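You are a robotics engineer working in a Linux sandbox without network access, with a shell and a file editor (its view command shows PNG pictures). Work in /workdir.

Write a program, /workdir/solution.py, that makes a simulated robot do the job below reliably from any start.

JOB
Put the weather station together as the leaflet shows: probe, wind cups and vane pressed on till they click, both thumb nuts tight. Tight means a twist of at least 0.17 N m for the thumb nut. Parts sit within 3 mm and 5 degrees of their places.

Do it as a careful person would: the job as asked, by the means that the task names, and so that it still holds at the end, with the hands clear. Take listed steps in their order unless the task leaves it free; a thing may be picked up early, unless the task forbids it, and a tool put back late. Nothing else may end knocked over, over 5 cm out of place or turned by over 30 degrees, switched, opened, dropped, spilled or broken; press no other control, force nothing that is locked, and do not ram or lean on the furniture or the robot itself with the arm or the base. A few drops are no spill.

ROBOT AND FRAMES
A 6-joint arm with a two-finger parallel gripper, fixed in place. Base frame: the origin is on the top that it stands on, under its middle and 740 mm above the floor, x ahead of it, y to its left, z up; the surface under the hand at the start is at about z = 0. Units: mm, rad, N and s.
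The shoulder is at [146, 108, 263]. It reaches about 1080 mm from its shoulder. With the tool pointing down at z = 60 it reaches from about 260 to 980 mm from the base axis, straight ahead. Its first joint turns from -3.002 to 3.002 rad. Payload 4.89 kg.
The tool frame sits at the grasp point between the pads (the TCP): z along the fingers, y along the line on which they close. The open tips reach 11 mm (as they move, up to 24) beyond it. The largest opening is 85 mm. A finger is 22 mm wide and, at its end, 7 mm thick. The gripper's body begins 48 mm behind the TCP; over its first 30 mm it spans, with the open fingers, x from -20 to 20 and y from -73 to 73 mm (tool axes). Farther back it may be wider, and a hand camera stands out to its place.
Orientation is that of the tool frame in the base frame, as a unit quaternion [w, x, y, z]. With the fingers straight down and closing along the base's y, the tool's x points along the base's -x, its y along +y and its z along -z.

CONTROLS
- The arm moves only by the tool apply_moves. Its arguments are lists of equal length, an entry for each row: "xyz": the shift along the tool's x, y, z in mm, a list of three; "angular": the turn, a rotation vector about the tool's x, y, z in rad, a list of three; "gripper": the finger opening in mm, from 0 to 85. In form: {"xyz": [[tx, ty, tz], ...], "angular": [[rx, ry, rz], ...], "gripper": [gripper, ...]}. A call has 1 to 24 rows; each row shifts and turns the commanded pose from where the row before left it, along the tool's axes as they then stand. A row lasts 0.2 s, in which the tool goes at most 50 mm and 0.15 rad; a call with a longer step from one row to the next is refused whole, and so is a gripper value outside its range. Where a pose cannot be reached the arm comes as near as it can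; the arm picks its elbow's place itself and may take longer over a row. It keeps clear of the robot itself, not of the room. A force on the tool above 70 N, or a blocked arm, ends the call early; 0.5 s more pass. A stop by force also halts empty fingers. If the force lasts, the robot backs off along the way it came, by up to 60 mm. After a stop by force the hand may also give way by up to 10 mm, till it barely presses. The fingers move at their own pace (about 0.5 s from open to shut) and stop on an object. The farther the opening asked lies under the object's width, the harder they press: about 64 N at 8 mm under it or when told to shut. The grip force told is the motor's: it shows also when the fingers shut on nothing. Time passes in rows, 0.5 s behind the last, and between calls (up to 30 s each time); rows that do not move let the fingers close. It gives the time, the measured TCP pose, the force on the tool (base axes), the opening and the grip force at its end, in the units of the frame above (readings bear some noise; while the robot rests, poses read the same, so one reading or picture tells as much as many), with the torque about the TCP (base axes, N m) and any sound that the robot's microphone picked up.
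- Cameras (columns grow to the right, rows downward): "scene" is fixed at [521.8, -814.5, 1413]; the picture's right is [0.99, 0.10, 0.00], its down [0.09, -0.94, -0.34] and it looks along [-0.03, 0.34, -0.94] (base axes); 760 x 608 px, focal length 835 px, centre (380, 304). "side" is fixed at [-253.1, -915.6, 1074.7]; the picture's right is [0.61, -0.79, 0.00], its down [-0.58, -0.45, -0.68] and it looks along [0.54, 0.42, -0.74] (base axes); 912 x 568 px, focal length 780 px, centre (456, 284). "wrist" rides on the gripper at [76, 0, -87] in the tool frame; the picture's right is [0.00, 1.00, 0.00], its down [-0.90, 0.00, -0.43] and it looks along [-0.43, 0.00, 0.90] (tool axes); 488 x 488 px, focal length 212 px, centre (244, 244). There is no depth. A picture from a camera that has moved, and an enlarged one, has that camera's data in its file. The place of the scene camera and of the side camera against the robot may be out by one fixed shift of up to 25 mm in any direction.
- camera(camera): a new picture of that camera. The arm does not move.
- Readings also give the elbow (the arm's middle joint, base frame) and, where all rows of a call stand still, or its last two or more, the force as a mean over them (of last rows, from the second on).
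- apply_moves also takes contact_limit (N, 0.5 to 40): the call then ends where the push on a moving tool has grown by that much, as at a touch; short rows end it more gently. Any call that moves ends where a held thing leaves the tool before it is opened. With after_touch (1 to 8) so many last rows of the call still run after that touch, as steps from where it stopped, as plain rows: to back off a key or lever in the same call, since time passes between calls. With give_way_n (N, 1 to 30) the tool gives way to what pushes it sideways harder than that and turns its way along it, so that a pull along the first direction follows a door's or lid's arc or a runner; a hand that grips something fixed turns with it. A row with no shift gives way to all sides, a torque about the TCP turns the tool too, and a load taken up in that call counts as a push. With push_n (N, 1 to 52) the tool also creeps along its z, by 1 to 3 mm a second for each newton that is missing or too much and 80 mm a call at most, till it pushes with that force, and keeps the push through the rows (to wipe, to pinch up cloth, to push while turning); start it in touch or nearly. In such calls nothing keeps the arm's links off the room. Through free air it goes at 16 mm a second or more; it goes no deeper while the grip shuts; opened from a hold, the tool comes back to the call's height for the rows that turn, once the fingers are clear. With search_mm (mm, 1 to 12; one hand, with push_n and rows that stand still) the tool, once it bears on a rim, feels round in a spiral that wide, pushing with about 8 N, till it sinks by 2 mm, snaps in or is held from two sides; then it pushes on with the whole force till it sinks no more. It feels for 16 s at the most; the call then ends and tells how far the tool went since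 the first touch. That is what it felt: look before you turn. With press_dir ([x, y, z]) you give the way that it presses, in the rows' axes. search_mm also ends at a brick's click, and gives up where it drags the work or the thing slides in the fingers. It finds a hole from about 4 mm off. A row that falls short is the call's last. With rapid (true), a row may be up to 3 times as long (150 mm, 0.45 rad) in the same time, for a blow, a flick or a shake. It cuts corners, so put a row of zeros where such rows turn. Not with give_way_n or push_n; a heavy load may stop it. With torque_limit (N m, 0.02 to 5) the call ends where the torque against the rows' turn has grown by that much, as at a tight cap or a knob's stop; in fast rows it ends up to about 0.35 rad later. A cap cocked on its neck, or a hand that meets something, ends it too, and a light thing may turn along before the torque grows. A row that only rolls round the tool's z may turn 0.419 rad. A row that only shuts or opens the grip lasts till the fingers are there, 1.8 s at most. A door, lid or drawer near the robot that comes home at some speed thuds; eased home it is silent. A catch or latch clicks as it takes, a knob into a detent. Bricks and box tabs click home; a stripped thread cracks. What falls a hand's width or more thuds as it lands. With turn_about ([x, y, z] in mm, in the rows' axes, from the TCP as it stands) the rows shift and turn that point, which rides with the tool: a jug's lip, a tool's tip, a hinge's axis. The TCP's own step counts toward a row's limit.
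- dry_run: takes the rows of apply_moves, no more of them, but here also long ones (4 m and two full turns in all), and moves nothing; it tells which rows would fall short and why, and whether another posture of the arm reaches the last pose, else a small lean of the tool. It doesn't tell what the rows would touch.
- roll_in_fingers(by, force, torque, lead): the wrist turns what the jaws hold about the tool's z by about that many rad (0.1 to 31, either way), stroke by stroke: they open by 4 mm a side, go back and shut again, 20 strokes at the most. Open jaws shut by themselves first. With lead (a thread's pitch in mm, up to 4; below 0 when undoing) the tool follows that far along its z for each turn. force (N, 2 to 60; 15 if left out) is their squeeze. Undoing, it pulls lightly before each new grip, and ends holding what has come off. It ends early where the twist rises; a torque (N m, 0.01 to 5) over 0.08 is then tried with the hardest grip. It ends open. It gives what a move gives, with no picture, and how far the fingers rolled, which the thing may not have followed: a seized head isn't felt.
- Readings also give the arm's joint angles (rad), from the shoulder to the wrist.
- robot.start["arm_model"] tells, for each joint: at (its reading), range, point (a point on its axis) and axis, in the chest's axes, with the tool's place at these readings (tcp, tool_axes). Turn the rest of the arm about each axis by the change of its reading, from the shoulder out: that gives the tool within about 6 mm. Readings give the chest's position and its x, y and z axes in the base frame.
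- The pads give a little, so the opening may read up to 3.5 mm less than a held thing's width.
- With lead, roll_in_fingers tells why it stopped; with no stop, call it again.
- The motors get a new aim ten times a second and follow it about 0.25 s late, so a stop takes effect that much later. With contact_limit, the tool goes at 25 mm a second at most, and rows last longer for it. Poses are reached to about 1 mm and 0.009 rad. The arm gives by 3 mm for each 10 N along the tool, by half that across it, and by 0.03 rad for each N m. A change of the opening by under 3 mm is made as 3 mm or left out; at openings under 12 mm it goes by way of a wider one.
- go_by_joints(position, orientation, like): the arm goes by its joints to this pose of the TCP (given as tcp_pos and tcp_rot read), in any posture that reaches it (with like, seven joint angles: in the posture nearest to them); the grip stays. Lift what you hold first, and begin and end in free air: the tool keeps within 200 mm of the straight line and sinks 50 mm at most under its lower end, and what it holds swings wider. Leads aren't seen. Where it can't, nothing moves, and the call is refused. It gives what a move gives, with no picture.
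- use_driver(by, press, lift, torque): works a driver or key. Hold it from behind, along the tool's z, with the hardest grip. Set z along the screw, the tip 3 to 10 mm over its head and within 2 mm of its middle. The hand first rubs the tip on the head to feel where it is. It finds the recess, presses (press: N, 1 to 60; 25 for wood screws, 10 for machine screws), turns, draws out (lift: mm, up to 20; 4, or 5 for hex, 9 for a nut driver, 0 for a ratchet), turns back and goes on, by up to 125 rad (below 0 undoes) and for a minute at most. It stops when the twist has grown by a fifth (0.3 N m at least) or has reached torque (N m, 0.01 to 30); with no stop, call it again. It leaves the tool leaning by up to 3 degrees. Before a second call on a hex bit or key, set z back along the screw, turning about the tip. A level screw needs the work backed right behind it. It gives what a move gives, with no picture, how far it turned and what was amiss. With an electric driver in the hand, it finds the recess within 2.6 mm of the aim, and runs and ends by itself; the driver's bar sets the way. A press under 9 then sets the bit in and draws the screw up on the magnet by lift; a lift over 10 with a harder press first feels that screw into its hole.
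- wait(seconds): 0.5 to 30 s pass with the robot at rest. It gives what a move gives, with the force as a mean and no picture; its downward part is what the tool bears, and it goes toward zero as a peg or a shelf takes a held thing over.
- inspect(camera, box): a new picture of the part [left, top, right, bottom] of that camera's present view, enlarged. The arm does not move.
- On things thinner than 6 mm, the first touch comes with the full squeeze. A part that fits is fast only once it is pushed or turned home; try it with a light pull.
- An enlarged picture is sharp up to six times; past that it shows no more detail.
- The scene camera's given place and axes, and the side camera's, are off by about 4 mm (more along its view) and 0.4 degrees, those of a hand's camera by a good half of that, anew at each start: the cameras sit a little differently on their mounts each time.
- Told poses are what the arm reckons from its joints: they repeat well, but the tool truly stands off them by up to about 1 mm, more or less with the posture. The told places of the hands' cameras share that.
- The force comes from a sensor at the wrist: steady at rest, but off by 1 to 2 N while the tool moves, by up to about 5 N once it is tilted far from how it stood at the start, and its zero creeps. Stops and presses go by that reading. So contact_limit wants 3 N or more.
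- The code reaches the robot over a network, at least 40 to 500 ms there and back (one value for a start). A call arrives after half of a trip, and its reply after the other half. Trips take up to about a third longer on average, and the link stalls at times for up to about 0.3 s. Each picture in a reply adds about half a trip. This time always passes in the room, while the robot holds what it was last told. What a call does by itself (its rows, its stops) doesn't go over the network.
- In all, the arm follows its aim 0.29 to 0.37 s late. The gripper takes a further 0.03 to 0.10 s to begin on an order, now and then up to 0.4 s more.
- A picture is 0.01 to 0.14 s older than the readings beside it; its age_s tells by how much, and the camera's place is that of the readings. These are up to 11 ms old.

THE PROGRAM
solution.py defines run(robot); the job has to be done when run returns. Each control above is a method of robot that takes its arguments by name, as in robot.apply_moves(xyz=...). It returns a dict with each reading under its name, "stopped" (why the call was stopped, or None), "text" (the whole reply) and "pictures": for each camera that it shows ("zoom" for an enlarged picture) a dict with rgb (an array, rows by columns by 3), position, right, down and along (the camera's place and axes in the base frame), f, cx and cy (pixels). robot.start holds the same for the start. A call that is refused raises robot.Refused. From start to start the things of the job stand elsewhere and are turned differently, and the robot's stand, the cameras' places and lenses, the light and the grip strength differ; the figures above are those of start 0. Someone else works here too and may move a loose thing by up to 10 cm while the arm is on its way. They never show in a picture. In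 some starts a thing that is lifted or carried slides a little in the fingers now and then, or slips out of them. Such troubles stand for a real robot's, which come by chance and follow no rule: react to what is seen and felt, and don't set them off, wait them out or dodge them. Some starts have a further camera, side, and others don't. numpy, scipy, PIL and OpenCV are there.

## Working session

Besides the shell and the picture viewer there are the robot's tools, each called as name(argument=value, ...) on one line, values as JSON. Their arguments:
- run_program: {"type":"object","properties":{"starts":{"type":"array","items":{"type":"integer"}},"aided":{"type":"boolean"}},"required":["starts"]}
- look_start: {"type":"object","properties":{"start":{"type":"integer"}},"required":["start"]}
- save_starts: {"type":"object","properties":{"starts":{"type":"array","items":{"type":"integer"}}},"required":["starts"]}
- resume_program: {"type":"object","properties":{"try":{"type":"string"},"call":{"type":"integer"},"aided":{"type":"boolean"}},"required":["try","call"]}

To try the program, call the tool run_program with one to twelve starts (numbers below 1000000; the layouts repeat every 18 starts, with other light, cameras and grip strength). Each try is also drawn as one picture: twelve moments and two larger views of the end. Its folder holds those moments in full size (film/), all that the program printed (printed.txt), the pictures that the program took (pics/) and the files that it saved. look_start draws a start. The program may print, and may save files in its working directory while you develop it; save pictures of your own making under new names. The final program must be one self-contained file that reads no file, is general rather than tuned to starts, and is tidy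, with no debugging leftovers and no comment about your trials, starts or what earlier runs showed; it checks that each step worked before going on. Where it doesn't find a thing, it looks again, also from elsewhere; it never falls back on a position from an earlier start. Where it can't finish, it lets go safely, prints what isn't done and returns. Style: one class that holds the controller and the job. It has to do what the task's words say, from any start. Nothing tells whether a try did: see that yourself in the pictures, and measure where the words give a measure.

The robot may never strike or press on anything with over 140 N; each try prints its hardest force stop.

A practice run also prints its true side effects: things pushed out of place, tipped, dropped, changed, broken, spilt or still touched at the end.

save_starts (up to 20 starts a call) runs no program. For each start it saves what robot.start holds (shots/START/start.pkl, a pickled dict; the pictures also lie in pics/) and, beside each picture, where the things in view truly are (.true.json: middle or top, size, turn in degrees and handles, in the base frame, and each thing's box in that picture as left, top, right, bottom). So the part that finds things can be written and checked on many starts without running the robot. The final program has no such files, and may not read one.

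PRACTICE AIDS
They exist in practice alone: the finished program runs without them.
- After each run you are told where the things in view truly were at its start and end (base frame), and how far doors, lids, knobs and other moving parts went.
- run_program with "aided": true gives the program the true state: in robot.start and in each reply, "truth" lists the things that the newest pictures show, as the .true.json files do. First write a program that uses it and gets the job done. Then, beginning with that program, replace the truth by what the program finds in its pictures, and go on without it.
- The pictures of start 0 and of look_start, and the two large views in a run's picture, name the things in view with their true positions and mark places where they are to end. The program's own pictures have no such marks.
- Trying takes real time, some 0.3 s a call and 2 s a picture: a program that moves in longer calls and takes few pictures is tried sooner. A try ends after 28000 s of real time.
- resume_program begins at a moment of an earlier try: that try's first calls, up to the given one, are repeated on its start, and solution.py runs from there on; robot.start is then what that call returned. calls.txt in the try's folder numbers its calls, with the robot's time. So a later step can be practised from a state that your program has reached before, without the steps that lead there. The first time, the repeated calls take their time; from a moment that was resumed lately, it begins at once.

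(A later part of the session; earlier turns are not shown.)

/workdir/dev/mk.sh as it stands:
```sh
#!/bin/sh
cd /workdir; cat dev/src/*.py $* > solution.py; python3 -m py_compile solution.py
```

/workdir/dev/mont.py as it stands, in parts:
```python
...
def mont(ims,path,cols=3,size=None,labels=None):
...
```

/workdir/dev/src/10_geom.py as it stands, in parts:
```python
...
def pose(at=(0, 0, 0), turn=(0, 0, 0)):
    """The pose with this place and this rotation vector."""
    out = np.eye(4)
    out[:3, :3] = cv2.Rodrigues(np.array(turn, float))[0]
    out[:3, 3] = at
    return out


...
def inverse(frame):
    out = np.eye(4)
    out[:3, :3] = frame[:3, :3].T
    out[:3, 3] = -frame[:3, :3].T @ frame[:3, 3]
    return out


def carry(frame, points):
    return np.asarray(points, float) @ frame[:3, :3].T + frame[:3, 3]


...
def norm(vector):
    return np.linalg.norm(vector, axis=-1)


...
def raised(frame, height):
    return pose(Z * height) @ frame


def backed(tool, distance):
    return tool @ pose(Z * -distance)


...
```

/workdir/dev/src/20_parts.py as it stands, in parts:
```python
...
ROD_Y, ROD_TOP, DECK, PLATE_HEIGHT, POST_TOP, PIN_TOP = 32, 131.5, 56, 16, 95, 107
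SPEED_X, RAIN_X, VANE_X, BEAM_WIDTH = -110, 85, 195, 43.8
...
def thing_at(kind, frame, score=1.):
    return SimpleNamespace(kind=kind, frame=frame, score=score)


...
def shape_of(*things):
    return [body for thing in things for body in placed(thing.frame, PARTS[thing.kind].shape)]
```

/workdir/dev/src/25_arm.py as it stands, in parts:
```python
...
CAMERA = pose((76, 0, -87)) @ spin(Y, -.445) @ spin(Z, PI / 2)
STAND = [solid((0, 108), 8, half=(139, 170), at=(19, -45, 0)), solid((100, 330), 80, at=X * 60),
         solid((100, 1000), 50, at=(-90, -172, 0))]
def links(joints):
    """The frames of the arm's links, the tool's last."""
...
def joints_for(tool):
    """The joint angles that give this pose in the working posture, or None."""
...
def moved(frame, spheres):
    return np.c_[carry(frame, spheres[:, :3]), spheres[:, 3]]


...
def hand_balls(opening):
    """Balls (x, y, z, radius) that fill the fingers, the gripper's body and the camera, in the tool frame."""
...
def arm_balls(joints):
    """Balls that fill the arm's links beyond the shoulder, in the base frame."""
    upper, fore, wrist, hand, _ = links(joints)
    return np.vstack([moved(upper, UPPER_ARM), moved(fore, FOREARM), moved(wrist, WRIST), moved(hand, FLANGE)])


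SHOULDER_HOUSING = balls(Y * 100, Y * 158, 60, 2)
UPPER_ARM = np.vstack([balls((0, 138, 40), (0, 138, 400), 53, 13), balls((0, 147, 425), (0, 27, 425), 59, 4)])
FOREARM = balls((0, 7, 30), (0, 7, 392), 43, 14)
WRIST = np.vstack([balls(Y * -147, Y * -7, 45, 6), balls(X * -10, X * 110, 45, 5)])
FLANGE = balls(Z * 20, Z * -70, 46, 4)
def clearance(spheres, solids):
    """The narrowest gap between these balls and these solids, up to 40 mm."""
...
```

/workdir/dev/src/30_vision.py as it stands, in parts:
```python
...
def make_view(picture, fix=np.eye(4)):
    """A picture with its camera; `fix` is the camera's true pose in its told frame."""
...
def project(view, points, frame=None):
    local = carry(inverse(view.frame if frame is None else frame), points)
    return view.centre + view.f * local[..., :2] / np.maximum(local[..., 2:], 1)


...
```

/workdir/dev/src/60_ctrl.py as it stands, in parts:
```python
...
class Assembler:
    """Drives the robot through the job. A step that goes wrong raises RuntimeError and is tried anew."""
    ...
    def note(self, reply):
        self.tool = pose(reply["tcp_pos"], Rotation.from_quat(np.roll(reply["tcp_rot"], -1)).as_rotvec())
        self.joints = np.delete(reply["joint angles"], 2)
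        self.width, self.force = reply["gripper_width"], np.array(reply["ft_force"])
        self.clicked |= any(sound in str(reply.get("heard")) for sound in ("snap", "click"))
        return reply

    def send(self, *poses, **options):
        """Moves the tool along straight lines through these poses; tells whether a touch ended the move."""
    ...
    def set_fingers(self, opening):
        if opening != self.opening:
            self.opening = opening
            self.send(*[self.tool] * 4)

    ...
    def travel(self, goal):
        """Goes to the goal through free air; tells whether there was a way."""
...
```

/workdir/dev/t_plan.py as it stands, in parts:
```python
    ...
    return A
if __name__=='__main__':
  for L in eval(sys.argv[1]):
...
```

```bash
cd /workdir && grep -n -B3 -A3 "blocked" runs/027_start100/log.txt | cut -c1-330; grep -n "roll_in" runs/027_start100/log.txt runs/027_start95/log.txt runs/027_start99/log.txt | cut -c1-330; cat dev/src/25_arm.py
```

```text
263-  at [879. 548.  14.] r 985.0
264->pick vane  #398
265-  fit81 measure 0.61 [1.22 0.08 0.01] [0.043 0.007 0.011] 
266:  #402 t1047.5 apply_moves {} z[846.8, 521.9, 53.7] F[-2.2, 2.1, -0.8] T[-0.22, -0.41, -0.32] w40.3 stop=stopped in row 1: the arm was blocked (forearm on something outside) {'the forearm leant on something, up to 32 N': '', 'stops so far': 1}
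267:!pick RuntimeError('stopped in row 1: the arm was blocked (forearm on something outside); the commanded pose is now the measured one') tcp [847. 522.  54.] F [-2.2  2.1 -0.8]
268->recover wind vane #402
269-  fit82 measure 0.70 [0.29 1.72 0.  ] [ 0.     0.    -0.023] 
270-  fit83 measure 0.67 [ 0.77 -2.39 -0.  ] [-0.     0.     0.007] 
--
277-  at [879. 548.  15.] r 985.0
278->pick vane  #433
279-  fit89 measure 0.62 [-1.56 -0.74 -0.04] [ 0.026 -0.009  0.003] 
280:  #437 t1126.8 apply_moves {} z[843.4, 519.4, 51.1] F[-2.0, 1.5, -0.7] T[-0.17, -0.38, -0.27] w39.9 stop=stopped in row 1: the arm was blocked (forearm on something outside) {'the forearm leant on something, up to 25 N': '', 'stops so far': 2}
281:!pick RuntimeError('stopped in row 1: the arm was blocked (forearm on something outside); the commanded pose is now the measured one') tcp [843. 519.  51.] F [-2.   1.5 -0.7]
282->recover wind vane #437
283-  fit90 measure 0.70 [ 1.37  0.81 -0.  ] [ 0.     0.    -0.006] 
284->check_leaflet #443
runs/027_start100/log.txt:167:  #256 t549.9 roll_in_fingers {'by': 31, 'force': 15, 'torque': 0.26, 'lead': 1} z[588.8, 107.7, 150.3] F[-0.7, 0.7, -0.2] T[-0.12, -0.12, 0.01] w37.2 stop=None {'mean force': [-0.75, 0.68, -0.11], 'fingers rolled': 17.628, 'strokes': 7}
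runs/027_start100/log.txt:168:  #258 t613.9 roll_in_fingers {'by': 16, 'force': 15, 'torque': 0.26, 'lead': 1} z[589.5, 107.6, 146.5] F[-1.0, 0.1, 0.5] T[-0.05, -0.17, 0.01] w36.9 stop=None {'mean force': [-1.09, 0.16, 0.46], 'fingers rolled': 15.708, 'strokes': 6}
runs/027_start100/log.txt:169:  #265 t657.9 roll_in_fingers {'by': 16, 'force': 15, 'torque': 0.26, 'lead': 1} z[589.3, 107.6, 148.2] F[-0.9, 0.8, -0.5] T[-0.13, -0.14, 0.01] w36.1 stop=the twist at the wrist rose to the torque asked for {'mean force': [-0.75, 0.7, -0.35], 'fingers rolled': 4.363, 'strokes': 4}
runs/027_start100/log.txt:200:  #318 t809.4 roll_in_fingers {'by': 31, 'force': 15, 'torque': 0.26, 'lead': 1} z[543.5, 153.1, 150.8] F[-1.4, 0.5, 0.0] T[-0.09, -0.22, 0.0] w36.1 stop=None {'mean force': [-1.45, 0.31, -0.14], 'fingers rolled': 17.453, 'strokes': 7}
runs/027_start100/log.txt:201:  #320 t871.5 roll_in_fingers {'by': 16, 'force': 15, 'torque': 0.26, 'lead': 1} z[543.4, 153.0, 146.2] F[-1.1, 0.3, 1.1] T[-0.07, -0.18, -0.01] w35.7 stop=None {'mean force': [-1.05, 0.34, 0.64], 'fingers rolled': 15.708, 'strokes': 6}
runs/027_start100/log.txt:202:  #322 t908.0 roll_in_fingers {'by': 16, 'force': 15, 'torque': 0.26, 'lead': 1} z[542.7, 153.1, 148.2] F[-1.1, 0.8, -0.3] T[-0.13, -0.18, -0.01] w36.1 stop=the twist at the wrist rose to the torque asked for {'mean force': [-1.28, 0.81, -0.35], 'fingers rolled': 4.381, 'strokes': 4}
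runs/027_start95/log.txt:177:  #270 t595.1 roll_in_fingers {'by': 31, 'force': 15, 'torque': 0.26, 'lead': 1} z[332.1, -440.5, 148.6] F[-0.8, 0.1, -0.4] T[0.0, -0.1, 0.0] w36.7 stop=None {'mean force': [-0.52, -0.06, -0.7], 'fingers rolled': 19.548, 'strokes': 7}
runs/027_start95/log.txt:178:  #272 t668.6 roll_in_fingers {'by': 16, 'force': 15, 'torque': 0.26, 'lead': 1} z[332.1, -440.0, 145.7] F[-0.5, -0.2, -0.4] T[0.05, -0.06, 0.0] w36.5 stop=None {'mean force': [0.13, -0.85, -1.21], 'fingers rolled': 14.504, 'strokes': 7}
runs/027_start95/log.txt:179:  #279 t703.0 roll_in_fingers {'by': 16, 'force': 15, 'torque': 0.26, 'lead': 1} z[332.6, -440.2, 147.8] F[-0.4, -0.3, -0.3] T[0.05, -0.05, 0.01] w35.5 stop=the twist at the wrist rose to the torque asked for {'mean force': [-0.3, -0.22, -0.3], 'fingers rolled': 3.595, 'strokes': 4}
runs/027_start95/log.txt:210:  #321 t838.6 roll_in_fingers {'by': 31, 'force': 15, 'torque': 0.26, 'lead': 1} z[268.0, -439.9, 149.8] F[-0.4, -0.4, -0.8] T[0.06, -0.05, 0.0] w35.5 stop=None {'mean force': [-0.3, -0.27, -0.65], 'fingers rolled': 19.722, 'strokes': 7}
runs/027_start95/log.txt:211:  #323 t902.1 roll_in_fingers {'by': 16, 'force': 15, 'torque': 0.26, 'lead': 1} z[267.8, -440.2, 148.0] F[-0.1, -0.1, -0.4] T[0.03, 0.0, -0.01] w35.5 stop=None {'mean force': [-0.2, -0.04, -0.39], 'fingers rolled': 15.708, 'strokes': 6}
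runs/027_start95/log.txt:212:  #325 t927.5 roll_in_fingers {'by': 16, 'force': 15, 'torque': 0.26, 'lead': 1} z[267.6, -440.3, 147.3] F[-0.3, -0.1, -0.7] T[0.01, -0.04, 0.0] w35.5 stop=the twist at the wrist rose to the torque asked for {'mean force': [-0.23, 0.04, -0.71], 'fingers rolled': 2.199, 'strokes': 3}
runs/027_start99/log.txt:171:  #271 t565.9 roll_in_fingers {'by': 31, 'force': 15, 'torque': 0.26, 'lead': 1} z[527.6, 49.2, 149.8] F[0.4, -0.5, 0.5] T[0.08, 0.06, 0.01] w36.7 stop=None {'mean force': [0.26, -0.35, 0.57], 'fingers rolled': 17.802, 'strokes': 7}
runs/027_start99/log.txt:172:  #278 t636.7 roll_in_fingers {'by': 16, 'force': 15, 'torque': 0.26, 'lead': 1} z[527.8, 49.2, 146.7] F[0.4, -0.1, -0.1] T[0.01, 0.04, 0.0] w36.7 stop=None {'mean force': [0.56, -0.21, -0.41], 'fingers rolled': 15.533, 'strokes': 6}
runs/027_start99/log.txt:173:  #282 t675.4 roll_in_fingers {'by': 16, 'force': 15, 'torque': 0.26, 'lead': 1} z[527.9, 48.9, 146.6] F[0.6, -0.1, 0.1] T[0.03, 0.08, -0.01] w36.1 stop=the twist at the wrist rose to the torque asked for {'mean force': [0.62, -0.18, 0.16], 'fingers rolled': 4.555, 'strokes': 4}


# ---------------------------------------------------------------- the robot

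SHOULDER = np.array([60., 0, 263])
JOINT_LOW = np.array([-2.967, -1.658, .035, -1.152, -2.967, -3.054])
JOINT_HIGH = np.array([2.967, 1.955, 2.81, 4.765, 2.967, 3.054])
DOWN = spin(Y, PI)
CAMERA = pose((76, 0, -87)) @ spin(Y, -.445) @ spin(Z, PI / 2)
STAND = [solid((0, 108), 8, half=(139, 170), at=(19, -45, 0)), solid((100, 330), 80, at=X * 60),
         solid((100, 1000), 50, at=(-90, -172, 0))]


def links(joints):
    """The frames of the arm's links, the tool's last."""
    upper = pose(SHOULDER, Z * joints[0]) @ spin(Y, joints[1])
    fore = upper @ pose(Z * 425, Y * joints[2])
    wrist = fore @ pose((0, 134, 392), -Y * joints[3])
    hand = wrist @ pose(X * 100, -X * (joints[4] - PI / 2))
    return upper, fore, wrist, hand, hand @ pose(Z * -242, Y * PI) @ spin(Z, joints[5])


def joints_for(tool):
    """The joint angles that give this pose in the working posture, or None."""
    centre = tool[:3, 3] - 242 * tool[:3, 2] - SHOULDER
    if norm(centre[:2]) < 180:
        return None
    swing = np.arctan2(centre[1], centre[0]) - np.arcsin(134 / norm(centre[:2]))
    back = spin(Z, -swing)
    along, centre = carry(back, tool[:3, 2]), carry(back, centre)
    pitch = np.arctan2(-along[0], -along[2])
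    ahead, up = centre[0] - 100 * np.cos(pitch), centre[2] + 100 * np.sin(pitch)
    bend = (ahead ** 2 + up ** 2 - 425 ** 2 - 392 ** 2) / (2 * 425 * 392)
    if abs(bend) > np.cos(.16):
        return None
    elbow = np.arccos(bend)
    lift = np.arctan2(ahead, up) - np.arctan2(392 * np.sin(elbow), 425 + 392 * bend)
    joints = np.array([swing, lift, elbow, lift + elbow - pitch, PI / 2 - np.arcsin(along[1]), 0])
    joints[5] = yaw_of(inverse(links(joints)[-1]) @ tool)
    return joints if (joints > JOINT_LOW + .05).all() and (joints < JOINT_HIGH - .05).all() else None


def tip_reach(opening):
    """How far the finger tips stand beyond the TCP."""
    return 24.1 - 13 * (abs(opening - 10) / 75) ** 2.3


def balls(start, end, radius, count):
    return np.c_[np.linspace(start, end, count), np.linspace(*np.broadcast_to(radius, 2), count)]


def moved(frame, spheres):
    return np.c_[carry(frame, spheres[:, :3]), spheres[:, 3]]


def linkage(opening):
    """The half gap and the tips' height, and where a finger's knuckle and crank joints stand, in the tool frame."""
    gap, tip = opening / 2, tip_reach(opening)
    return gap, tip, np.array([0, gap + 25.7, tip - 51]), np.array([0, 56 + gap / 7, -64 - gap / 1.85])


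def hand_shape(opening):
    """The fingers and the palm as solids in the tool frame: what hides things from the hand camera."""
    gap, tip, knuckle, crank = linkage(opening)
    half = [solid((tip - 38, tip), 0, half=(11, 3.8), at=Y * (gap + 3.8)),
            solid((tip - 40, tip - 9), 0, half=(7.5, 3), at=Y * (gap + 10)),
            bar((0, gap + 8, tip - 38), (0, 15, -85), 0, half=(19.5, 8)),
            bar((0, gap + 10, tip - 34), knuckle, 0, half=(14, 8)), bar(knuckle - (0, 3, -7), crank, 0, half=(14, 8))]
    return half + placed(spin(Z, PI), half) + [solid((-100, -62), 0, half=(30, 40))]


@lru_cache
def hand_balls(opening):
    """Balls (x, y, z, radius) that fill the fingers, the gripper's body and the camera, in the tool frame."""
    gap, tip, knuckle, crank = linkage(opening)
    half = [balls((x, gap + 3.5, tip - 3), (x, gap + 5, tip - 36), (3.6, 5), 8) for x in (-8, 0, 8)]
    half += [balls((x, gap + 9, tip - 13), (x, gap + 10, tip - 34), 4.5, 5) for x in (-3, 3)]
    half += [balls((x, gap + 10, tip - 41), knuckle + X * x, 8.5, 4) for x in (-6, 6)]
    half += [balls((x, gap + 7.7, tip - 44.5), (x, 13.2, -77.5), 8, 6) for x in (-13, 0, 13)]
    half += [balls(knuckle, crank, 10.5, 5), balls(crank, (0, 25, -72), (11, 24), 3), balls((0, 10, -70), (0, 10, -70), 24, 1)]
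    if opening < 20:
        half += [balls((x, 0, tip - 12), (x, 0, -60), 8, 9) for x in (-6, 6)]
    half = np.vstack(half)
    return np.vstack([half, half * (1, -1, 1, 1), balls(Z * -105, Z * -150, 45, 3),
                      balls((-40, 0, -104), (-40, 0, -84), 23, 2), balls((50, 0, -112), (50, 0, -112), 26, 1),
                      balls((82, -12, -99), (82, 12, -99), 27, 3)])


def arm_balls(joints):
    """Balls that fill the arm's links beyond the shoulder, in the base frame."""
    upper, fore, wrist, hand, _ = links(joints)
    return np.vstack([moved(upper, UPPER_ARM), moved(fore, FOREARM), moved(wrist, WRIST), moved(hand, FLANGE)])


SHOULDER_HOUSING = balls(Y * 100, Y * 158, 60, 2)
UPPER_ARM = np.vstack([balls((0, 138, 40), (0, 138, 400), 53, 13), balls((0, 147, 425), (0, 27, 425), 59, 4)])
FOREARM = balls((0, 7, 30), (0, 7, 392), 43, 14)
WRIST = np.vstack([balls(Y * -147, Y * -7, 45, 6), balls(X * -10, X * 110, 45, 5)])
FLANGE = balls(Z * 20, Z * -70, 46, 4)


def clearance(spheres, solids):
    """The narrowest gap between these balls and these solids, up to 40 mm."""
    bounds = np.array([[*body.middle, body.size] for body in solids]).reshape(-1, 4)
    gaps, least = cdist(bounds[:, :3], spheres[:, :3]) - bounds[:, 3:] - spheres[:, 3], 40.
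    for k in np.argsort(gaps.min(1)):
        near = spheres[gaps[k] < least]
        if not len(near):
            break
        least = min(least, (-depth_in(solids[k], near[:, :3]) - near[:, 3]).min())
    return least
```

```bash
cd /workdir && grep -n "leant" runs/*/log.txt | cut -c1-260; ls runs/027_start100/pics | tail -30 | tr '\n' ' '; ls runs/027_start100/film; cat dev/load.py dev/t_arm.py | head -80
```

```text
runs/021_start62/log.txt:191:  #363 t549.2 apply_moves {} z[604.4, 426.6, 48.9] F[-0.7, 0.9, -0.2] T[-0.12, -0.12, -0.11] w39.6 stop=stopped in row 1: the arm was blocked {'the forearm leant on something, up to 17 N': '', 'stops so far': 1}
runs/027_start100/log.txt:266:  #402 t1047.5 apply_moves {} z[846.8, 521.9, 53.7] F[-2.2, 2.1, -0.8] T[-0.22, -0.41, -0.32] w40.3 stop=stopped in row 1: the arm was blocked (forearm on something outside) {'the forearm leant on something, up to 32 N': '', 'stop
runs/027_start100/log.txt:280:  #437 t1126.8 apply_moves {} z[843.4, 519.4, 51.1] F[-2.0, 1.5, -0.7] T[-0.17, -0.38, -0.27] w39.9 stop=stopped in row 1: the arm was blocked (forearm on something outside) {'the forearm leant on something, up to 25 N': '', 'stop
runs/027_start92/log.txt:88:  #139 t270.5 apply_moves {'contact_limit': 4} z[596.6, 393.7, 54.8] F[0.6, -1.1, 1.6] T[-0.11, -0.04, 0.12] w54.0 stop=stopped in row 1: TOUCH {'the forearm leant on something, up to 13 N': ''}
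486_zoom.json 486_zoom.png 494_wrist.json 494_wrist.png 497_wrist.json 497_wrist.png 498_zoom.json 498_zoom.png 501_zoom.json 501_zoom.png 509_zoom.json 509_zoom.png 512_zoom.json 512_zoom.png 514_zoom.json 514_zoom.png 516_zoom.json 516_zoom.png 524_zoom.json 524_zoom.png 527_zoom.json 527_zoom.png 536_zoom.json 536_zoom.png 539_zoom.json 539_zoom.png 541_zoom.json 541_zoom.png 560_zoom.json 560_zoom.png 00_0s.png
01_35s.png
02_86s.png
03_132s.png
04_185s.png
05_260s.png
06_321s.png
07_450s.png
08_732s.png
09_969s.png
10_1138s.png
11_1264s.png
import sys,pickle,json,glob,time,os
os.environ['OPENBLAS_NUM_THREADS']='1'
for _f in sorted(glob.glob('/workdir/dev/src/*.py')): exec(compile(open(_f).read(),_f,'exec'))
sys.path.insert(0,'/workdir/dev'); from mont import mont
NAMES={'base':'station'}
def truth(s):
    T={}
    for k in range(s%18,54,18):
      for f in glob.glob(f'/workdir/shots/{k}/pics/*.true.json'):
        for t in json.load(open(f))['things']:
            n=t['name'].split()[-1]; t['kind']=NAMES.get(n,n)
            if not any(o['kind']==t['kind'] and norm(np.array(o['centre'])-t['centre'])<5 for o in T.values()): T[(n,tuple(t['centre']))]=t
    return list(T.values())
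def start(s): return pickle.load(open(f'/workdir/shots/{s}/start.pkl','rb'))
def draw(view,things):
    im=view.rgb.copy()
    for t in things:
        for b in PARTS[t.kind].shape:
            cv2.polylines(im,[cv2.convexHull((project(view,carry(t.frame,corners(b)))*8).astype(np.int32))],True,(255,255,0),1,cv2.LINE_AA,3)
        cv2.putText(im,f"{t.kind[:3]}{getattr(t,'score',0)*100:.0f}",tuple((project(view,middle_of(t))+(8,-8)).astype(int)),0,.45,(255,0,255),1)
    return im
def overlay(view,solids,frame,reach=.5):
    im=view.rgb.copy(); s=visible_edges(view,solids,frame); m=match_edges(view,solids,frame,reach)
    for p,q,w,sc in zip(s.pixels,m.pixels,m.weight,m.scale):
        ok=w>.1 and norm(p-q)/sc<max(.3,1/sc)
        cv2.circle(im,tuple((p*8).astype(int)),10,(0,255,0) if ok else (255,0,255),-1,cv2.LINE_AA,3)
    return im
exec(open('/workdir/dev/load.py').read())
ims=[]
for s in range(6):
    S=start(s); q=np.delete(S['joint angles'],2); T=links(q)[-1]
    print(np.round(T[:3,3]-S['tcp_pos'],1), np.round(joints_for(T)-q,3))
    v=make_view(S['pictures']['scene']); im=v.rgb.copy()
    w=make_view(S['pictures']['wrist']); print(np.round((inverse(T@CAMERA)@w.told)[:3,3],1), np.round(turn_of(inverse(T@CAMERA)@w.told),3))
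    B=np.vstack([arm_balls(q),moved(T,hand_balls(85))])
    for b,p in zip(B,project(v,B[:,:3])): cv2.circle(im,tuple(p.astype(int)),int(b[3]*v.f/norm(b[:3]-v.frame[:3,3])),(255,255,0),1)
    for b in STAND: cv2.polylines(im,[cv2.convexHull(project(v,corners(b)).astype(np.int32))],True,(255,0,255),1)
    ims.append(im)
mont(ims,'/workdir/dev/view/a.png',3,600)
for k in range(300):
    q=np.random.uniform([-2,-.5,.4,.5,.7,-2.9],[2,1.2,2.5,3,2.4,2.9]); j=joints_for(links(q)[-1])
    if j is not None and abs(j-q).max()>1e-4: print('diff',np.round(q,2),np.round(j,2)); break
```

View /workdir/runs/027_start100/film.png

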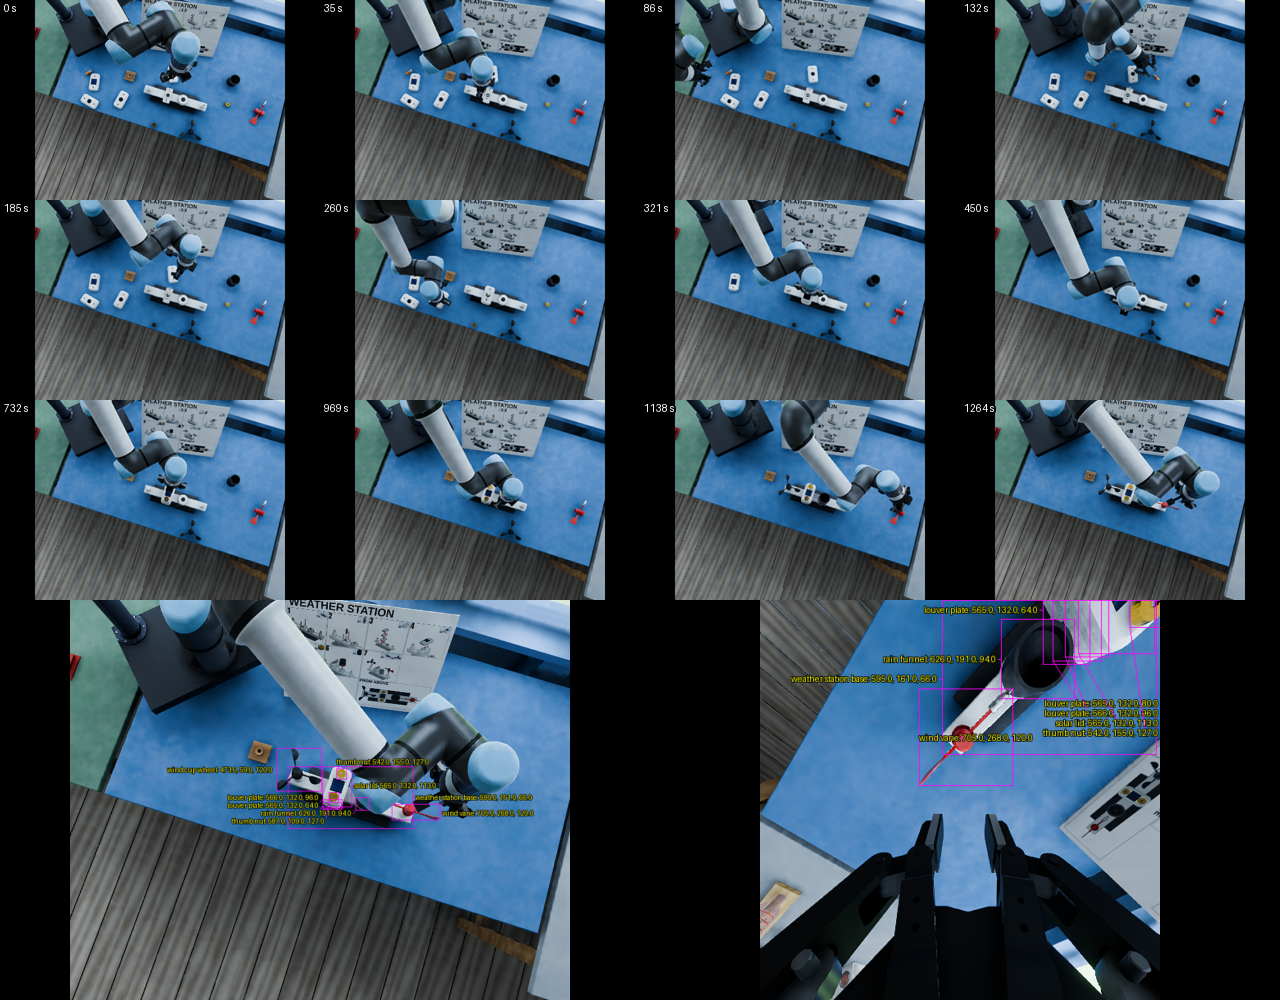

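```bash
cd /workdir && ls runs/027_start100/pics | tr '\n' ' ' | cut -c900-1500; echo; cat > dev/d4.py <<'EOF'
exec(open('/workdir/dev/load.py').read())
np.set_printoptions(suppress=True,precision=2)
import glob
def tools(run):
    out=[]
    for f in sorted(glob.glob(f'/workdir/runs/{run}/pics/*.json')):
        if 'true' in f or 'scene' in f or 'side' in f: continue
        j=json.load(open(f)); 
        out.append((os.path.basename(f),j))
    return out
T=tools('027_start100'); print(T[5][1])
EOF
python3 dev/d4.py
```

```text
_zoom.png 142_zoom.json 142_zoom.png 145_wrist.json 145_wrist.png 146_zoom.json 146_zoom.png 150_zoom.json 150_zoom.png 161_zoom.json 161_zoom.png 163_zoom.json 163_zoom.png 165_zoom.json 165_zoom.png 172_zoom.json 172_zoom.png 176_wrist.json 176_wrist.png 177_zoom.json 177_zoom.png 180_zoom.json 180_zoom.png 189_zoom.json 189_zoom.png 191_zoom.json 191_zoom.png 193_zoom.json 193_zoom.png 205_zoom.json 205_zoom.png 209_wrist.json 209_wrist.png 210_zoom.json 210_zoom.png 213_zoom.json 213_zoom.png 220_wrist.json 220_wrist.png 223_wrist.json 223_wrist.png 224_zoom.json 224_zoom.png 228_zoom.json 

{'position': [576.1, 141.9, 304.1], 'right': [-0.7836, 0.6213, 0.0005], 'down': [0.5603, 0.7063, 0.4327], 'along': [0.2684, 0.3393, -0.9015], 'f': 451.0, 'cx': 223.8, 'cy': 426.2, 'age_s': 0.094}
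```

```bash
cd /workdir && cat > dev/d4.py <<'EOF'
exec(open('/workdir/dev/load.py').read())
np.set_printoptions(suppress=True,precision=2)
def tools(run):
    out=[]
    for f in sorted(glob.glob(f'/workdir/runs/{run}/pics/*.json')):
        if 'true' in f or 'scene' in f or 'side' in f: continue
        j=json.load(open(f)); C=np.eye(4); C[:3]=np.array([j['right'],j['down'],j['along'],j['position']]).T
        out.append((os.path.basename(f),C@inverse(CAMERA)))
    return out
def report(run,state,tcp,T=None):
    S=pickle.load(open(f'/workdir/runs/{run}/state_{state}.pkl','rb'))
    if T is None:
        n,T=min(tools(run),key=lambda e:norm(e[1][:3,3]-tcp)); print(n,T[:3,3],T[:3,2])
    T=T.copy(); T[:3,3]=tcp; q=joints_for(T); print('q',q)
    L=links(q)
    built=[S['station']]+[thing_at(e.kind,S['station'].frame@e.frame) for e in S['fitted']]
    for name,fr,B in(('upper',L[0],UPPER_ARM),('fore',L[1],FOREARM),('wrist',L[2],WRIST),('flange',L[3],FLANGE),('hand',L[4],hand_balls(40)),('housing',L[0],SHOULDER_HOUSING)):
        B=moved(fr,B); print(name,'low',(B[:,2]-B[:,3]).min().round(1),'leaflet',round(clearance(B,shape_of(S['leaflet'])),1),'station',round(clearance(B,shape_of(*built)),1),'stand',round(clearance(B,STAND),1),B[[0,-1],:3].round().tolist())
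if __name__=='__main__':
    report('027_start100','s9',(846.8,521.9,53.7))
    report('027_start100','s9',(843.4,519.4,51.1))
EOF
python3 dev/d4.py
```

```text
486_zoom.json [837.51 513.98  65.76] [ 0.49  0.42 -0.77]
q [ 0.39  1.19  1.06  2.91  1.37 -0.05]
upper low 225.0 leaflet 10.5 station 40.0 stand 9.9 [[42.0, 142.0, 278.0], [414.0, 175.0, 422.0]]
fore low 134.8 leaflet 40.0 station 27.1 stand 40.0 [[443.0, 166.0, 403.0], [705.0, 274.0, 178.0]]
wrist low 126.6 leaflet 40.0 station 25.6 stand 40.0 [[713.0, 256.0, 178.0], [736.0, 424.0, 246.0]]
flange low 140.0 leaflet 40.0 station 40.0 stand 40.0 [[719.0, 413.0, 255.0], [763.0, 451.0, 186.0]]
hand low 27.2 leaflet 40.0 station 40.0 stand 40.0 [[850.0, 553.0, 47.0], [735.0, 463.0, 80.0]]
housing low 203.0 leaflet 40.0 station 40.0 stand -40.0 [[22.0, 92.0, 263.0], [-0.0, 146.0, 263.0]]
486_zoom.json [837.51 513.98  65.76] [ 0.49  0.42 -0.77]
q [ 0.39  1.18  1.07  2.93  1.37 -0.06]
upper low 225.1 leaflet 11.0 station 40.0 stand 9.9 [[42.0, 142.0, 278.0], [414.0, 175.0, 424.0]]
fore low 132.3 leaflet 40.0 station 24.5 stand 40.0 [[443.0, 165.0, 405.0], [702.0, 272.0, 175.0]]
wrist low 124.1 leaflet 40.0 station 22.9 stand 40.0 [[709.0, 253.0, 175.0], [733.0, 422.0, 243.0]]
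flange low 137.4 leaflet 40.0 station 40.0 stand 40.0 [[716.0, 411.0, 253.0], [760.0, 448.0, 183.0]]
hand low 24.6 leaflet 40.0 station 40.0 stand 40.0 [[846.0, 550.0, 44.0], [732.0, 460.0, 77.0]]
housing low 203.0 leaflet 40.0 station 40.0 stand -40.0 [[22.0, 92.0, 263.0], [-0.0, 146.0, 263.0]]
```

```bash
cd /workdir && cat > dev/e9.py <<'EOF'

def run(robot):
    s=robot.start
    print({k:v for k,v in s.items() if k not in('pictures','text')})
    r=robot.camera(camera='scene')
    r=robot.inspect(camera='scene',box=[330,100,730,420])
    try: robot.camera(camera='side')
    except Exception as e: print(e)
    robot.camera(camera='wrist')
EOF
dev/mk.sh dev/e9.py; python3 - <<'EOF'
exec(open('/workdir/dev/d4.py').read().split("if __name__")[0])
import os
print([f for f in os.listdir('/workdir/runs/021_start62') if f.startswith('state')])
report('021_start62','s9',(604.4, 426.6, 48.9))
EOF
```

```text
['state_s8.pkl', 'state_s4.pkl', 'state_s0.pkl', 'state_s1.pkl', 'state_s6.pkl', 'state_s3.pkl', 'state_s2.pkl', 'state_s9.pkl', 'state_s5.pkl', 'state_s7.pkl']
405_zoom.json [591.17 421.81  64.01] [ 0.67  0.18 -0.71]
q [ 0.54  0.9   1.94  3.59  1.76 -0.33]
upper low 234.9 leaflet 40.0 station 40.0 stand 8.5 [[16.0, 135.0, 288.0], [332.0, 193.0, 527.0]]
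fore low 110.2 leaflet 40.0 station 40.0 stand 40.0 [[350.0, 181.0, 499.0], [443.0, 236.0, 153.0]]
wrist low 101.3 leaflet 22.0 station 36.0 stand 40.0 [[454.0, 219.0, 153.0], [447.0, 386.0, 229.0]]
flange low 125.8 leaflet 40.0 station 40.0 stand 40.0 [[428.0, 378.0, 236.0], [488.0, 395.0, 172.0]]
hand low 18.2 leaflet 40.0 station 40.0 stand 40.0 [[608.0, 453.0, 32.0], [493.0, 364.0, 66.0]]
housing low 203.0 leaflet 40.0 station 40.0 stand -40.0 [[9.0, 86.0, 263.0], [-21.0, 136.0, 263.0]]
```

resume_program(try="027_start92", call=139)

```text
start 92: the program ran to its end; ended at 272 s after 4 calls; force stops 0; side effects: station louver is still touched; picture: runs/028_start92/film.png
truly, at the start (base frame, mm): weather station base middle [600.0, 122.0, 66.0], turned -136.0 degrees; louver plate middle [233.0, -118.0, 8.0], turned -47.0 degrees; louver plate middle [465.0, -98.0, 8.0], turned -110.0 degrees; louver plate middle [436.0, -232.0, 8.0], turned 8.0 degrees; solar lid middle [213.0, -297.0, 9.0], turned 15.0 degrees; rain funnel middle [571.0, 272.0, 30.0], turned -2.0 degrees; temperature probe middle [560.0, -70.0, 8.0], turned -99.0 degrees; thumb nut middle [438.0, 89.0, 7.0], turned -120.0 degrees; thumb nut middle [688.0, 37.0, 7.0], turned 0.0 degrees; wind cup wheel middle [871.0, 290.0, 25.0], turned -53.0 degrees; wind vane middle [796.0, 480.0, 14.0], turned 171.0 degrees; weather station leaflet middle [380.0, 412.0, 133.0], turned 58.0 degrees; probe holder middle [361.0, -7.0, 12.0], turned 45.0 degrees
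truly, at the end (base frame, mm): weather station base middle [600.0, 122.0, 66.0], turned -136.0 degrees; louver plate middle [233.0, -118.0, 8.0], turned -47.0 degrees; louver plate middle [612.0, 409.0, 49.0], turned 134.0 degrees; louver plate middle [631.0, 151.0, 64.0], turned 44.0 degrees; solar lid middle [213.0, -297.0, 9.0], turned 15.0 degrees; rain funnel middle [571.0, 272.0, 30.0], turned -2.0 degrees; temperature probe middle [631.0, 151.0, 80.0], turned -136.0 degrees; thumb nut middle [438.0, 89.0, 7.0], turned -120.0 degrees; thumb nut middle [688.0, 37.0, 7.0], turned 0.0 degrees; wind cup wheel middle [871.0, 290.0, 25.0], turned -53.0 degrees; wind vane middle [796.0, 480.0, 14.0], turned 171.0 degrees; weather station leaflet middle [379.0, 413.0, 133.0], turned 57.0 degrees
{'stopped': "stopped in row 1: the force on the tool changed by as much as was asked; the commanded pose now lies on the row's line, as far along as the tool got", 't': 270.5, 'tcp_pos': [596.7, 393.7, 54.8], 'tcp_rot': [0.436, -0.329, 0.819, 0.173], 'ft_force': [0.6, -1.1, 1.6], 'torque': [-0.11, -0.04, 0.12], 'gripper_width': 54.0, 'gripper_force': 52.2, 'joint angles': [0.288, 0.977, 0.0, 2.075, 3.976, 1.185, -0.281], 'elbow': [396.0, 107.1, 501.0], "joints allow a turn about the tool's z of": [3.316, -2.793], 'the forearm leant on something, up to 13 N': '', 'chest position': [0.2, 0.1, 263.1], 'chest axes': [[1.0, 0.0, 0.0], [0.0, 1.0, 0.0], [0.0, 0.0, 1.0]], 'stopped in row 1': "the force on the tool changed by as much as was asked; the commanded pose now lies on the row's line, as far along as the tool got", 'arm_model': {'at': [0.53477, -0.09721, 0.0, 2.06804, 1.9703, 1.57097, 0.53529], 'range': [[-2.96706, 2.96706], [-1.65806, 1.95477], [0.0, 0.0], [0.03491, 2.86234],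 [-1.15192, 4.76475], [-2.96706, 2.96706], [-3.05433, 3.05433]], 'point': [[60.0, 0.0, 0.0], [-10.3, 118.7, 0.0], [-10.3, 118.7, 0.0], [20.9, -15.0, 423.0], [331.6, 169.0, 270.4], [266.8, 278.3, 270.4], [352.8, 329.2, 170.3]], 'axis': [[0.0, 0.0, 1.0], [-0.5097, 0.8604, 0.0], [0.0, 0.0, 0.0], [-0.5097, 0.8604, 0.0], [0.5097, -0.8604, 0.0], [-0.8604, -0.5097, 0.0006], [-0.0004, -0.0004, -1.0]], 'slides': [False, False, False, False, False, False, False], 'tcp': [352.8, 329.1, 28.3], 'tool_axes': [[-1.0, 0.0005, 0.0004], [0.0005, 1.0, -0.0004], [-0.0004, -0.0004, -1.0]]}}
```

```bash
cd /workdir && ls runs/028_start92/pics; cat > dev/d5.py <<'EOF'
exec(open('/workdir/dev/d4.py').read().split("if __name__")[0])
T=pose([596.7, 393.7, 54.8],Rotation.from_quat(np.roll([0.436, -0.329, 0.819, 0.173],-1)).as_rotvec())
report('027_start92','s2',T[:3,3],T)
q=np.array([0.288, 0.977, 2.075, 3.976, 1.185, -0.281])
ims=[]
from PIL import Image
for f in sorted(glob.glob('/workdir/runs/028_start92/pics/*.png')):
    j=json.load(open(f[:-3]+'json')); j['rgb']=np.array(Image.open(f).convert('RGB')); 
    v=make_view(j); im=v.rgb.copy(); ims.append(im.copy())
    if 'wrist' in f: continue
    B=arm_balls(q)
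    for b,p in zip(B,project(v,B[:,:3])): cv2.circle(im,tuple(p.astype(int)),int(b[3]*v.f/norm(b[:3]-v.frame[:3,3])),(255,255,0),1)
    ims.append(im)
mont(ims[2:6],'/workdir/dev/view/a.png',2,800)
EOF
python3 dev/d5.py
```

```text
171_scene.json
171_scene.png
172_zoom.json
172_zoom.png
173_side.json
173_side.png
174_wrist.json
174_wrist.png
q [ 0.29  0.98  2.08  3.97  1.18 -0.28]
upper low 232.4 leaflet 40.0 station 40.0 stand 8.9 [[53.0, 142.0, 285.0], [390.0, 126.0, 501.0]]
fore low 67.5 leaflet 40.0 station 40.0 stand 40.0 [[398.0, 107.0, 471.0], [429.0, 117.0, 111.0]]
wrist low 57.5 leaflet 7.0 station 40.0 stand 40.0 [[435.0, 97.0, 111.0], [457.0, 257.0, 198.0]]
flange low 105.0 leaflet 40.0 station 40.0 stand 40.0 [[439.0, 244.0, 201.0], [493.0, 296.0, 151.0]]
hand low 15.2 leaflet 39.2 station 40.0 stand 40.0 [[595.0, 425.0, 50.0], [496.0, 314.0, 42.0]]
housing low 203.0 leaflet 40.0 station 40.0 stand -40.0 [[32.0, 96.0, 263.0], [15.0, 152.0, 263.0]]
```

View /workdir/dev/view/a.png

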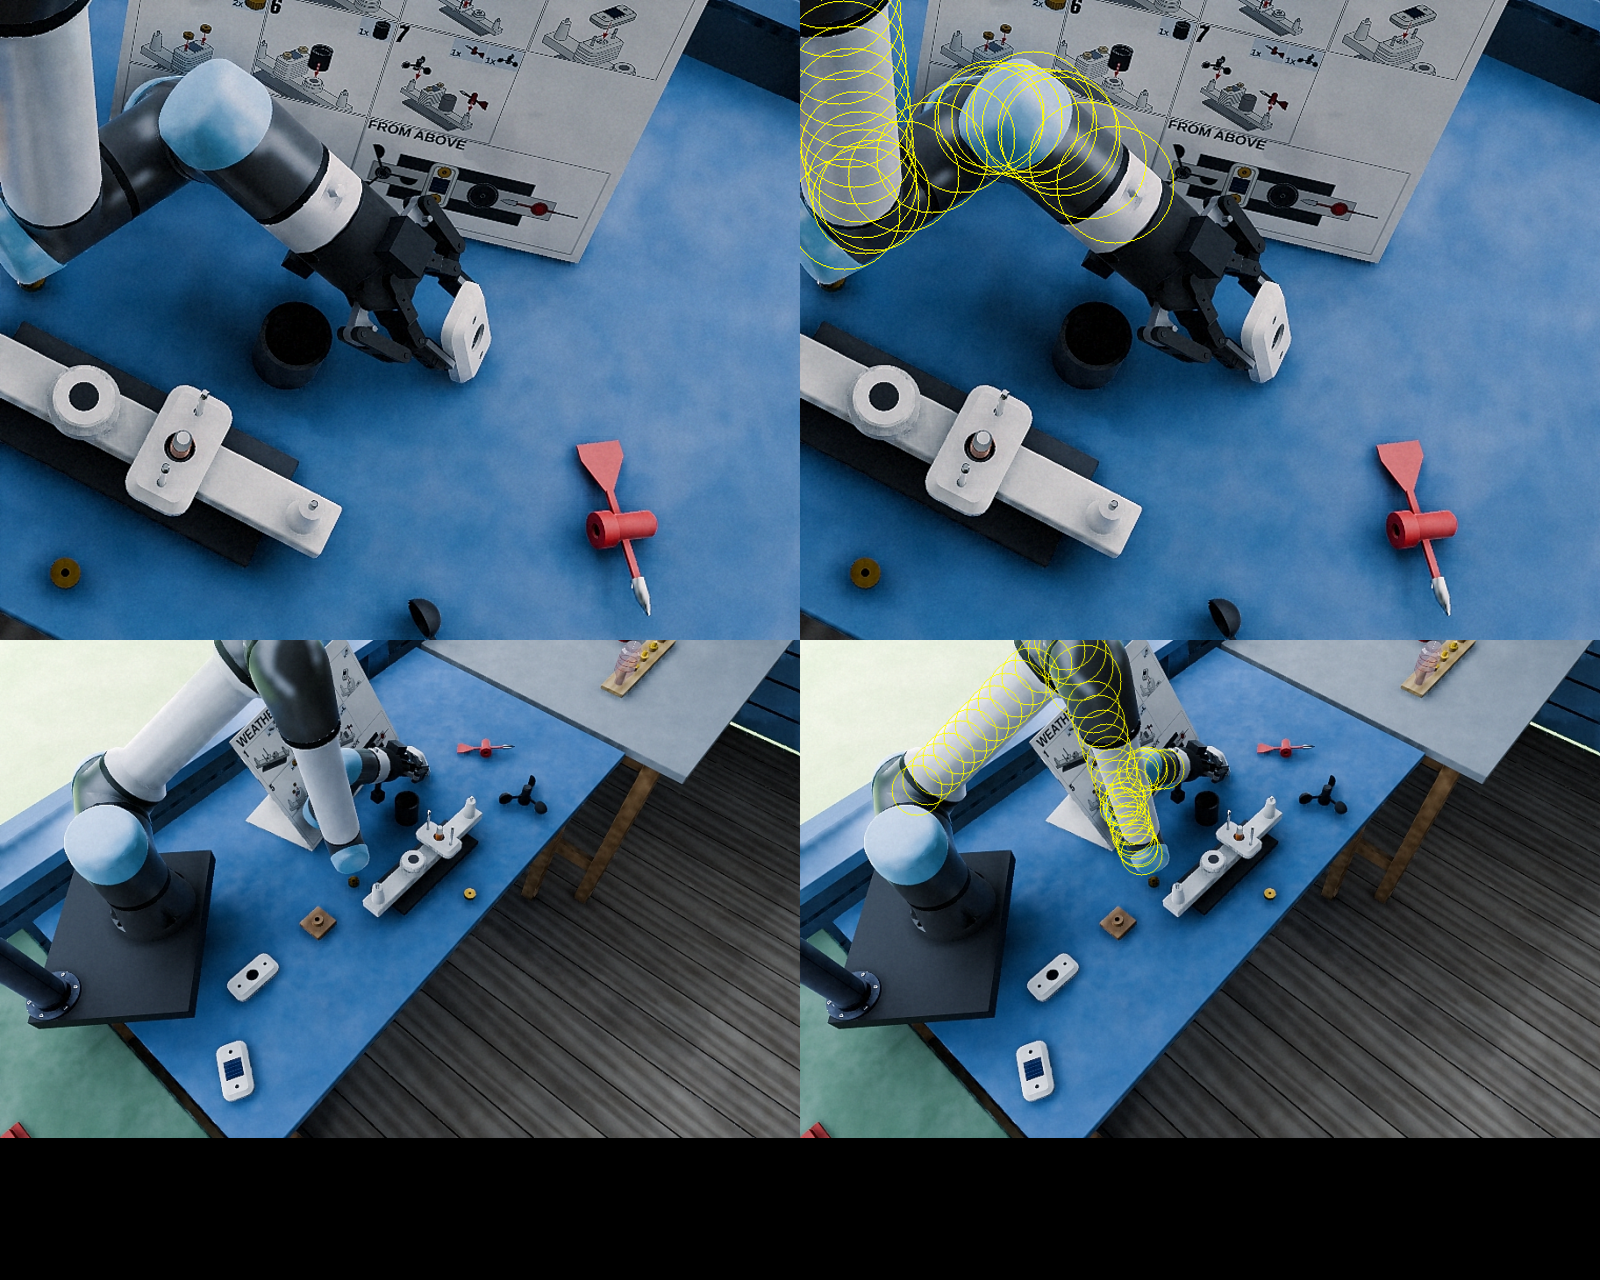

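```bash
cd /workdir
cat > dev/e9.py <<'EOF'

import pickle
def run(robot):
    A=Assembler(robot); S=pickle.load(open('/workdir/runs/027_start100/state_s9.pkl','rb'))
    A.station,A.leaflet=S['station'],S['leaflet']; A.leaflet_measured=True
    import json
    j=json.load(open('/workdir/runs/027_start100/pics/486_zoom.json')); C=np.eye(4); C[:3]=np.array([j['right'],j['down'],j['along'],j['position']]).T
    T=C@inverse(CAMERA); T=pose(T[:3,3],Rotation.from_matrix(T[:3,:3]).as_rotvec())
    A.send(raised(A.tool,100)); A.set_fingers(40)
    print(A.travel(backed(T,20)))
    robot.camera(camera='scene')
    for k in range(20):
        r=A.note(robot.apply_moves(xyz=[[0,0,3],[0,0,0]],angular=[[0,0,0]]*2,gripper=[40]*2))
        x=[k for k in r if 'leant' in k]
        if x or r['stopped']:
            print(r['tcp_pos'],r['joint angles'],x,r['stopped'])
        if r['stopped']: break
    print(r['tcp_pos'])
    robot.camera(camera='scene')
    try: robot.camera(camera='side')
    except Exception as e: print(e)
EOF
dev/mk.sh dev/e9.py
```

```text
(no output)
```

run_program(starts=[100], aided=true)

```text
start 100: the program ran to its end; ended at 39 s after 26 calls; force stops 0; side effects: station base is still touched; picture: runs/029_start100/film.png
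truly, at the start (base frame, mm): weather station base middle [597.0, 160.0, 66.0], turned 45.0 degrees; louver plate middle [463.0, 218.0, 8.0], turned 67.0 degrees; louver plate middle [461.0, -112.0, 8.0], turned 35.0 degrees; louver plate middle [387.0, -275.0, 8.0], turned 123.0 degrees; solar lid middle [298.0, -205.0, 9.0], turned -123.0 degrees; rain funnel middle [659.0, 500.0, 30.0], turned -55.0 degrees; temperature probe middle [231.0, -211.0, 7.0], turned -171.0 degrees; thumb nut middle [673.0, -12.0, 7.0], turned 174.0 degrees; thumb nut middle [761.0, 411.0, 7.0], turned 23.0 degrees; wind cup wheel middle [790.0, 162.0, 25.0], turned 146.0 degrees; wind vane middle [879.0, 546.0, 14.0], turned -58.0 degrees; weather station leaflet middle [280.0, 358.0, 133.0], turned 55.0 degrees; probe holder middle [361.0, -7.0, 12.0], turned 45.0 degrees
truly, at the end (base frame, mm): weather station base middle [597.0, 160.0, 66.0], turned 45.0 degrees; louver plate middle [463.0, 218.0, 8.0], turned 67.0 degrees; louver plate middle [461.0, -112.0, 8.0], turned 35.0 degrees; louver plate middle [387.0, -275.0, 8.0], turned 123.0 degrees; solar lid middle [298.0, -205.0, 9.0], turned -123.0 degrees; rain funnel middle [659.0, 500.0, 30.0], turned -55.0 degrees; temperature probe middle [231.0, -211.0, 7.0], turned -171.0 degrees; thumb nut middle [673.0, -12.0, 7.0], turned 174.0 degrees; thumb nut middle [761.0, 411.0, 7.0], turned 23.0 degrees; wind cup wheel middle [790.0, 162.0, 25.0], turned 146.0 degrees; wind vane middle [879.0, 546.0, 14.0], turned -58.0 degrees
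True
[852.0, 525.2, 47.0] [0.394, 1.213, 0.0, 1.021, 2.906, 1.379, -0.051] ['the forearm leant on something, up to 21 N'] None
[853.7, 526.7, 46.7] [0.396, 1.22, 0.0, 1.011, 2.902, 1.379, -0.051] ['the forearm leant on something, up to 29 N'] None
[855.9, 528.6, 46.4] [0.396, 1.227, 0.0, 0.995, 2.899, 1.379, -0.049] ['the forearm leant on something, up to 39 N'] None
[857.7, 530.2, 46.2] [0.398, 1.232, 0.0, 0.984, 2.896, 1.379, -0.049] ['the forearm leant on something, up to 41 N'] None
[859.8, 531.8, 45.3] [0.398, 1.241, 0.0, 0.97, 2.892, 1.381, -0.049] ['the forearm leant on something, up to 49 N'] None
[859.8, 531.8, 45.3]
```

```bash
cd /workdir && cat > dev/d5.py <<'EOF'
exec(open('/workdir/dev/d4.py').read().split("if __name__")[0])
S=pickle.load(open('/workdir/runs/027_start100/state_s9.pkl','rb'))
pin=carry(S['station'].frame,(VANE_X,0,PIN_TOP)); print(pin)
for q in([0.394, 1.213, 1.021, 2.906, 1.379, -0.051],[0.398, 1.241, 0.97, 2.892, 1.381, -0.049]):
    q=np.array(q); L=links(q); print(L[-1][:3,3],'pin in fore',carry(inverse(L[1]),pin),'in wrist',carry(inverse(L[2]),pin), 'down in fore',-L[1][2,:3])
ims=[]
from PIL import Image
for f in sorted(glob.glob('/workdir/runs/029_start100/pics/*.png'))[-2:]:
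    print(f)
    j=json.load(open(f[:-3]+'json')); j['rgb']=np.array(Image.open(f).convert('RGB')); 
    v=make_view(j); c=project(v,pin+Z*60).astype(int); im=cv2.resize(v.rgb,None,fx=4,fy=4,interpolation=cv2.INTER_CUBIC); ims.append(im[max(0,c[1]*4-400):c[1]*4+400,max(0,c[0]*4-400):c[0]*4+400].copy())
    B=arm_balls(q)
    for b,p in zip(B,project(v,B[:,:3])): cv2.circle(im,tuple((p*4).astype(int)),int(4*b[3]*v.f/norm(b[:3]-v.frame[:3,3])),(255,255,0),1)
    ims.append(im[max(0,c[1]*4-400):c[1]*4+400,max(0,c[0]*4-400):c[0]*4+400])
mont(ims,'/workdir/dev/view/a.png',2,700)
EOF
python3 dev/d5.py
```

```text
[704.26 270.13 107.72]
[852.5  524.55  46.85] pin in fore [ 54.65   2.11 424.04] in wrist [ -45.66 -131.89  -43.91] down in fore [ 0.79 -0.    0.62]
[860.39 531.4   44.78] pin in fore [ 57.79  -0.68 412.76] in wrist [ -50.87 -134.68  -34.39] down in fore [ 0.8 -0.   0.6]
/workdir/runs/029_start100/pics/031_scene.png
/workdir/runs/029_start100/pics/032_side.png
```

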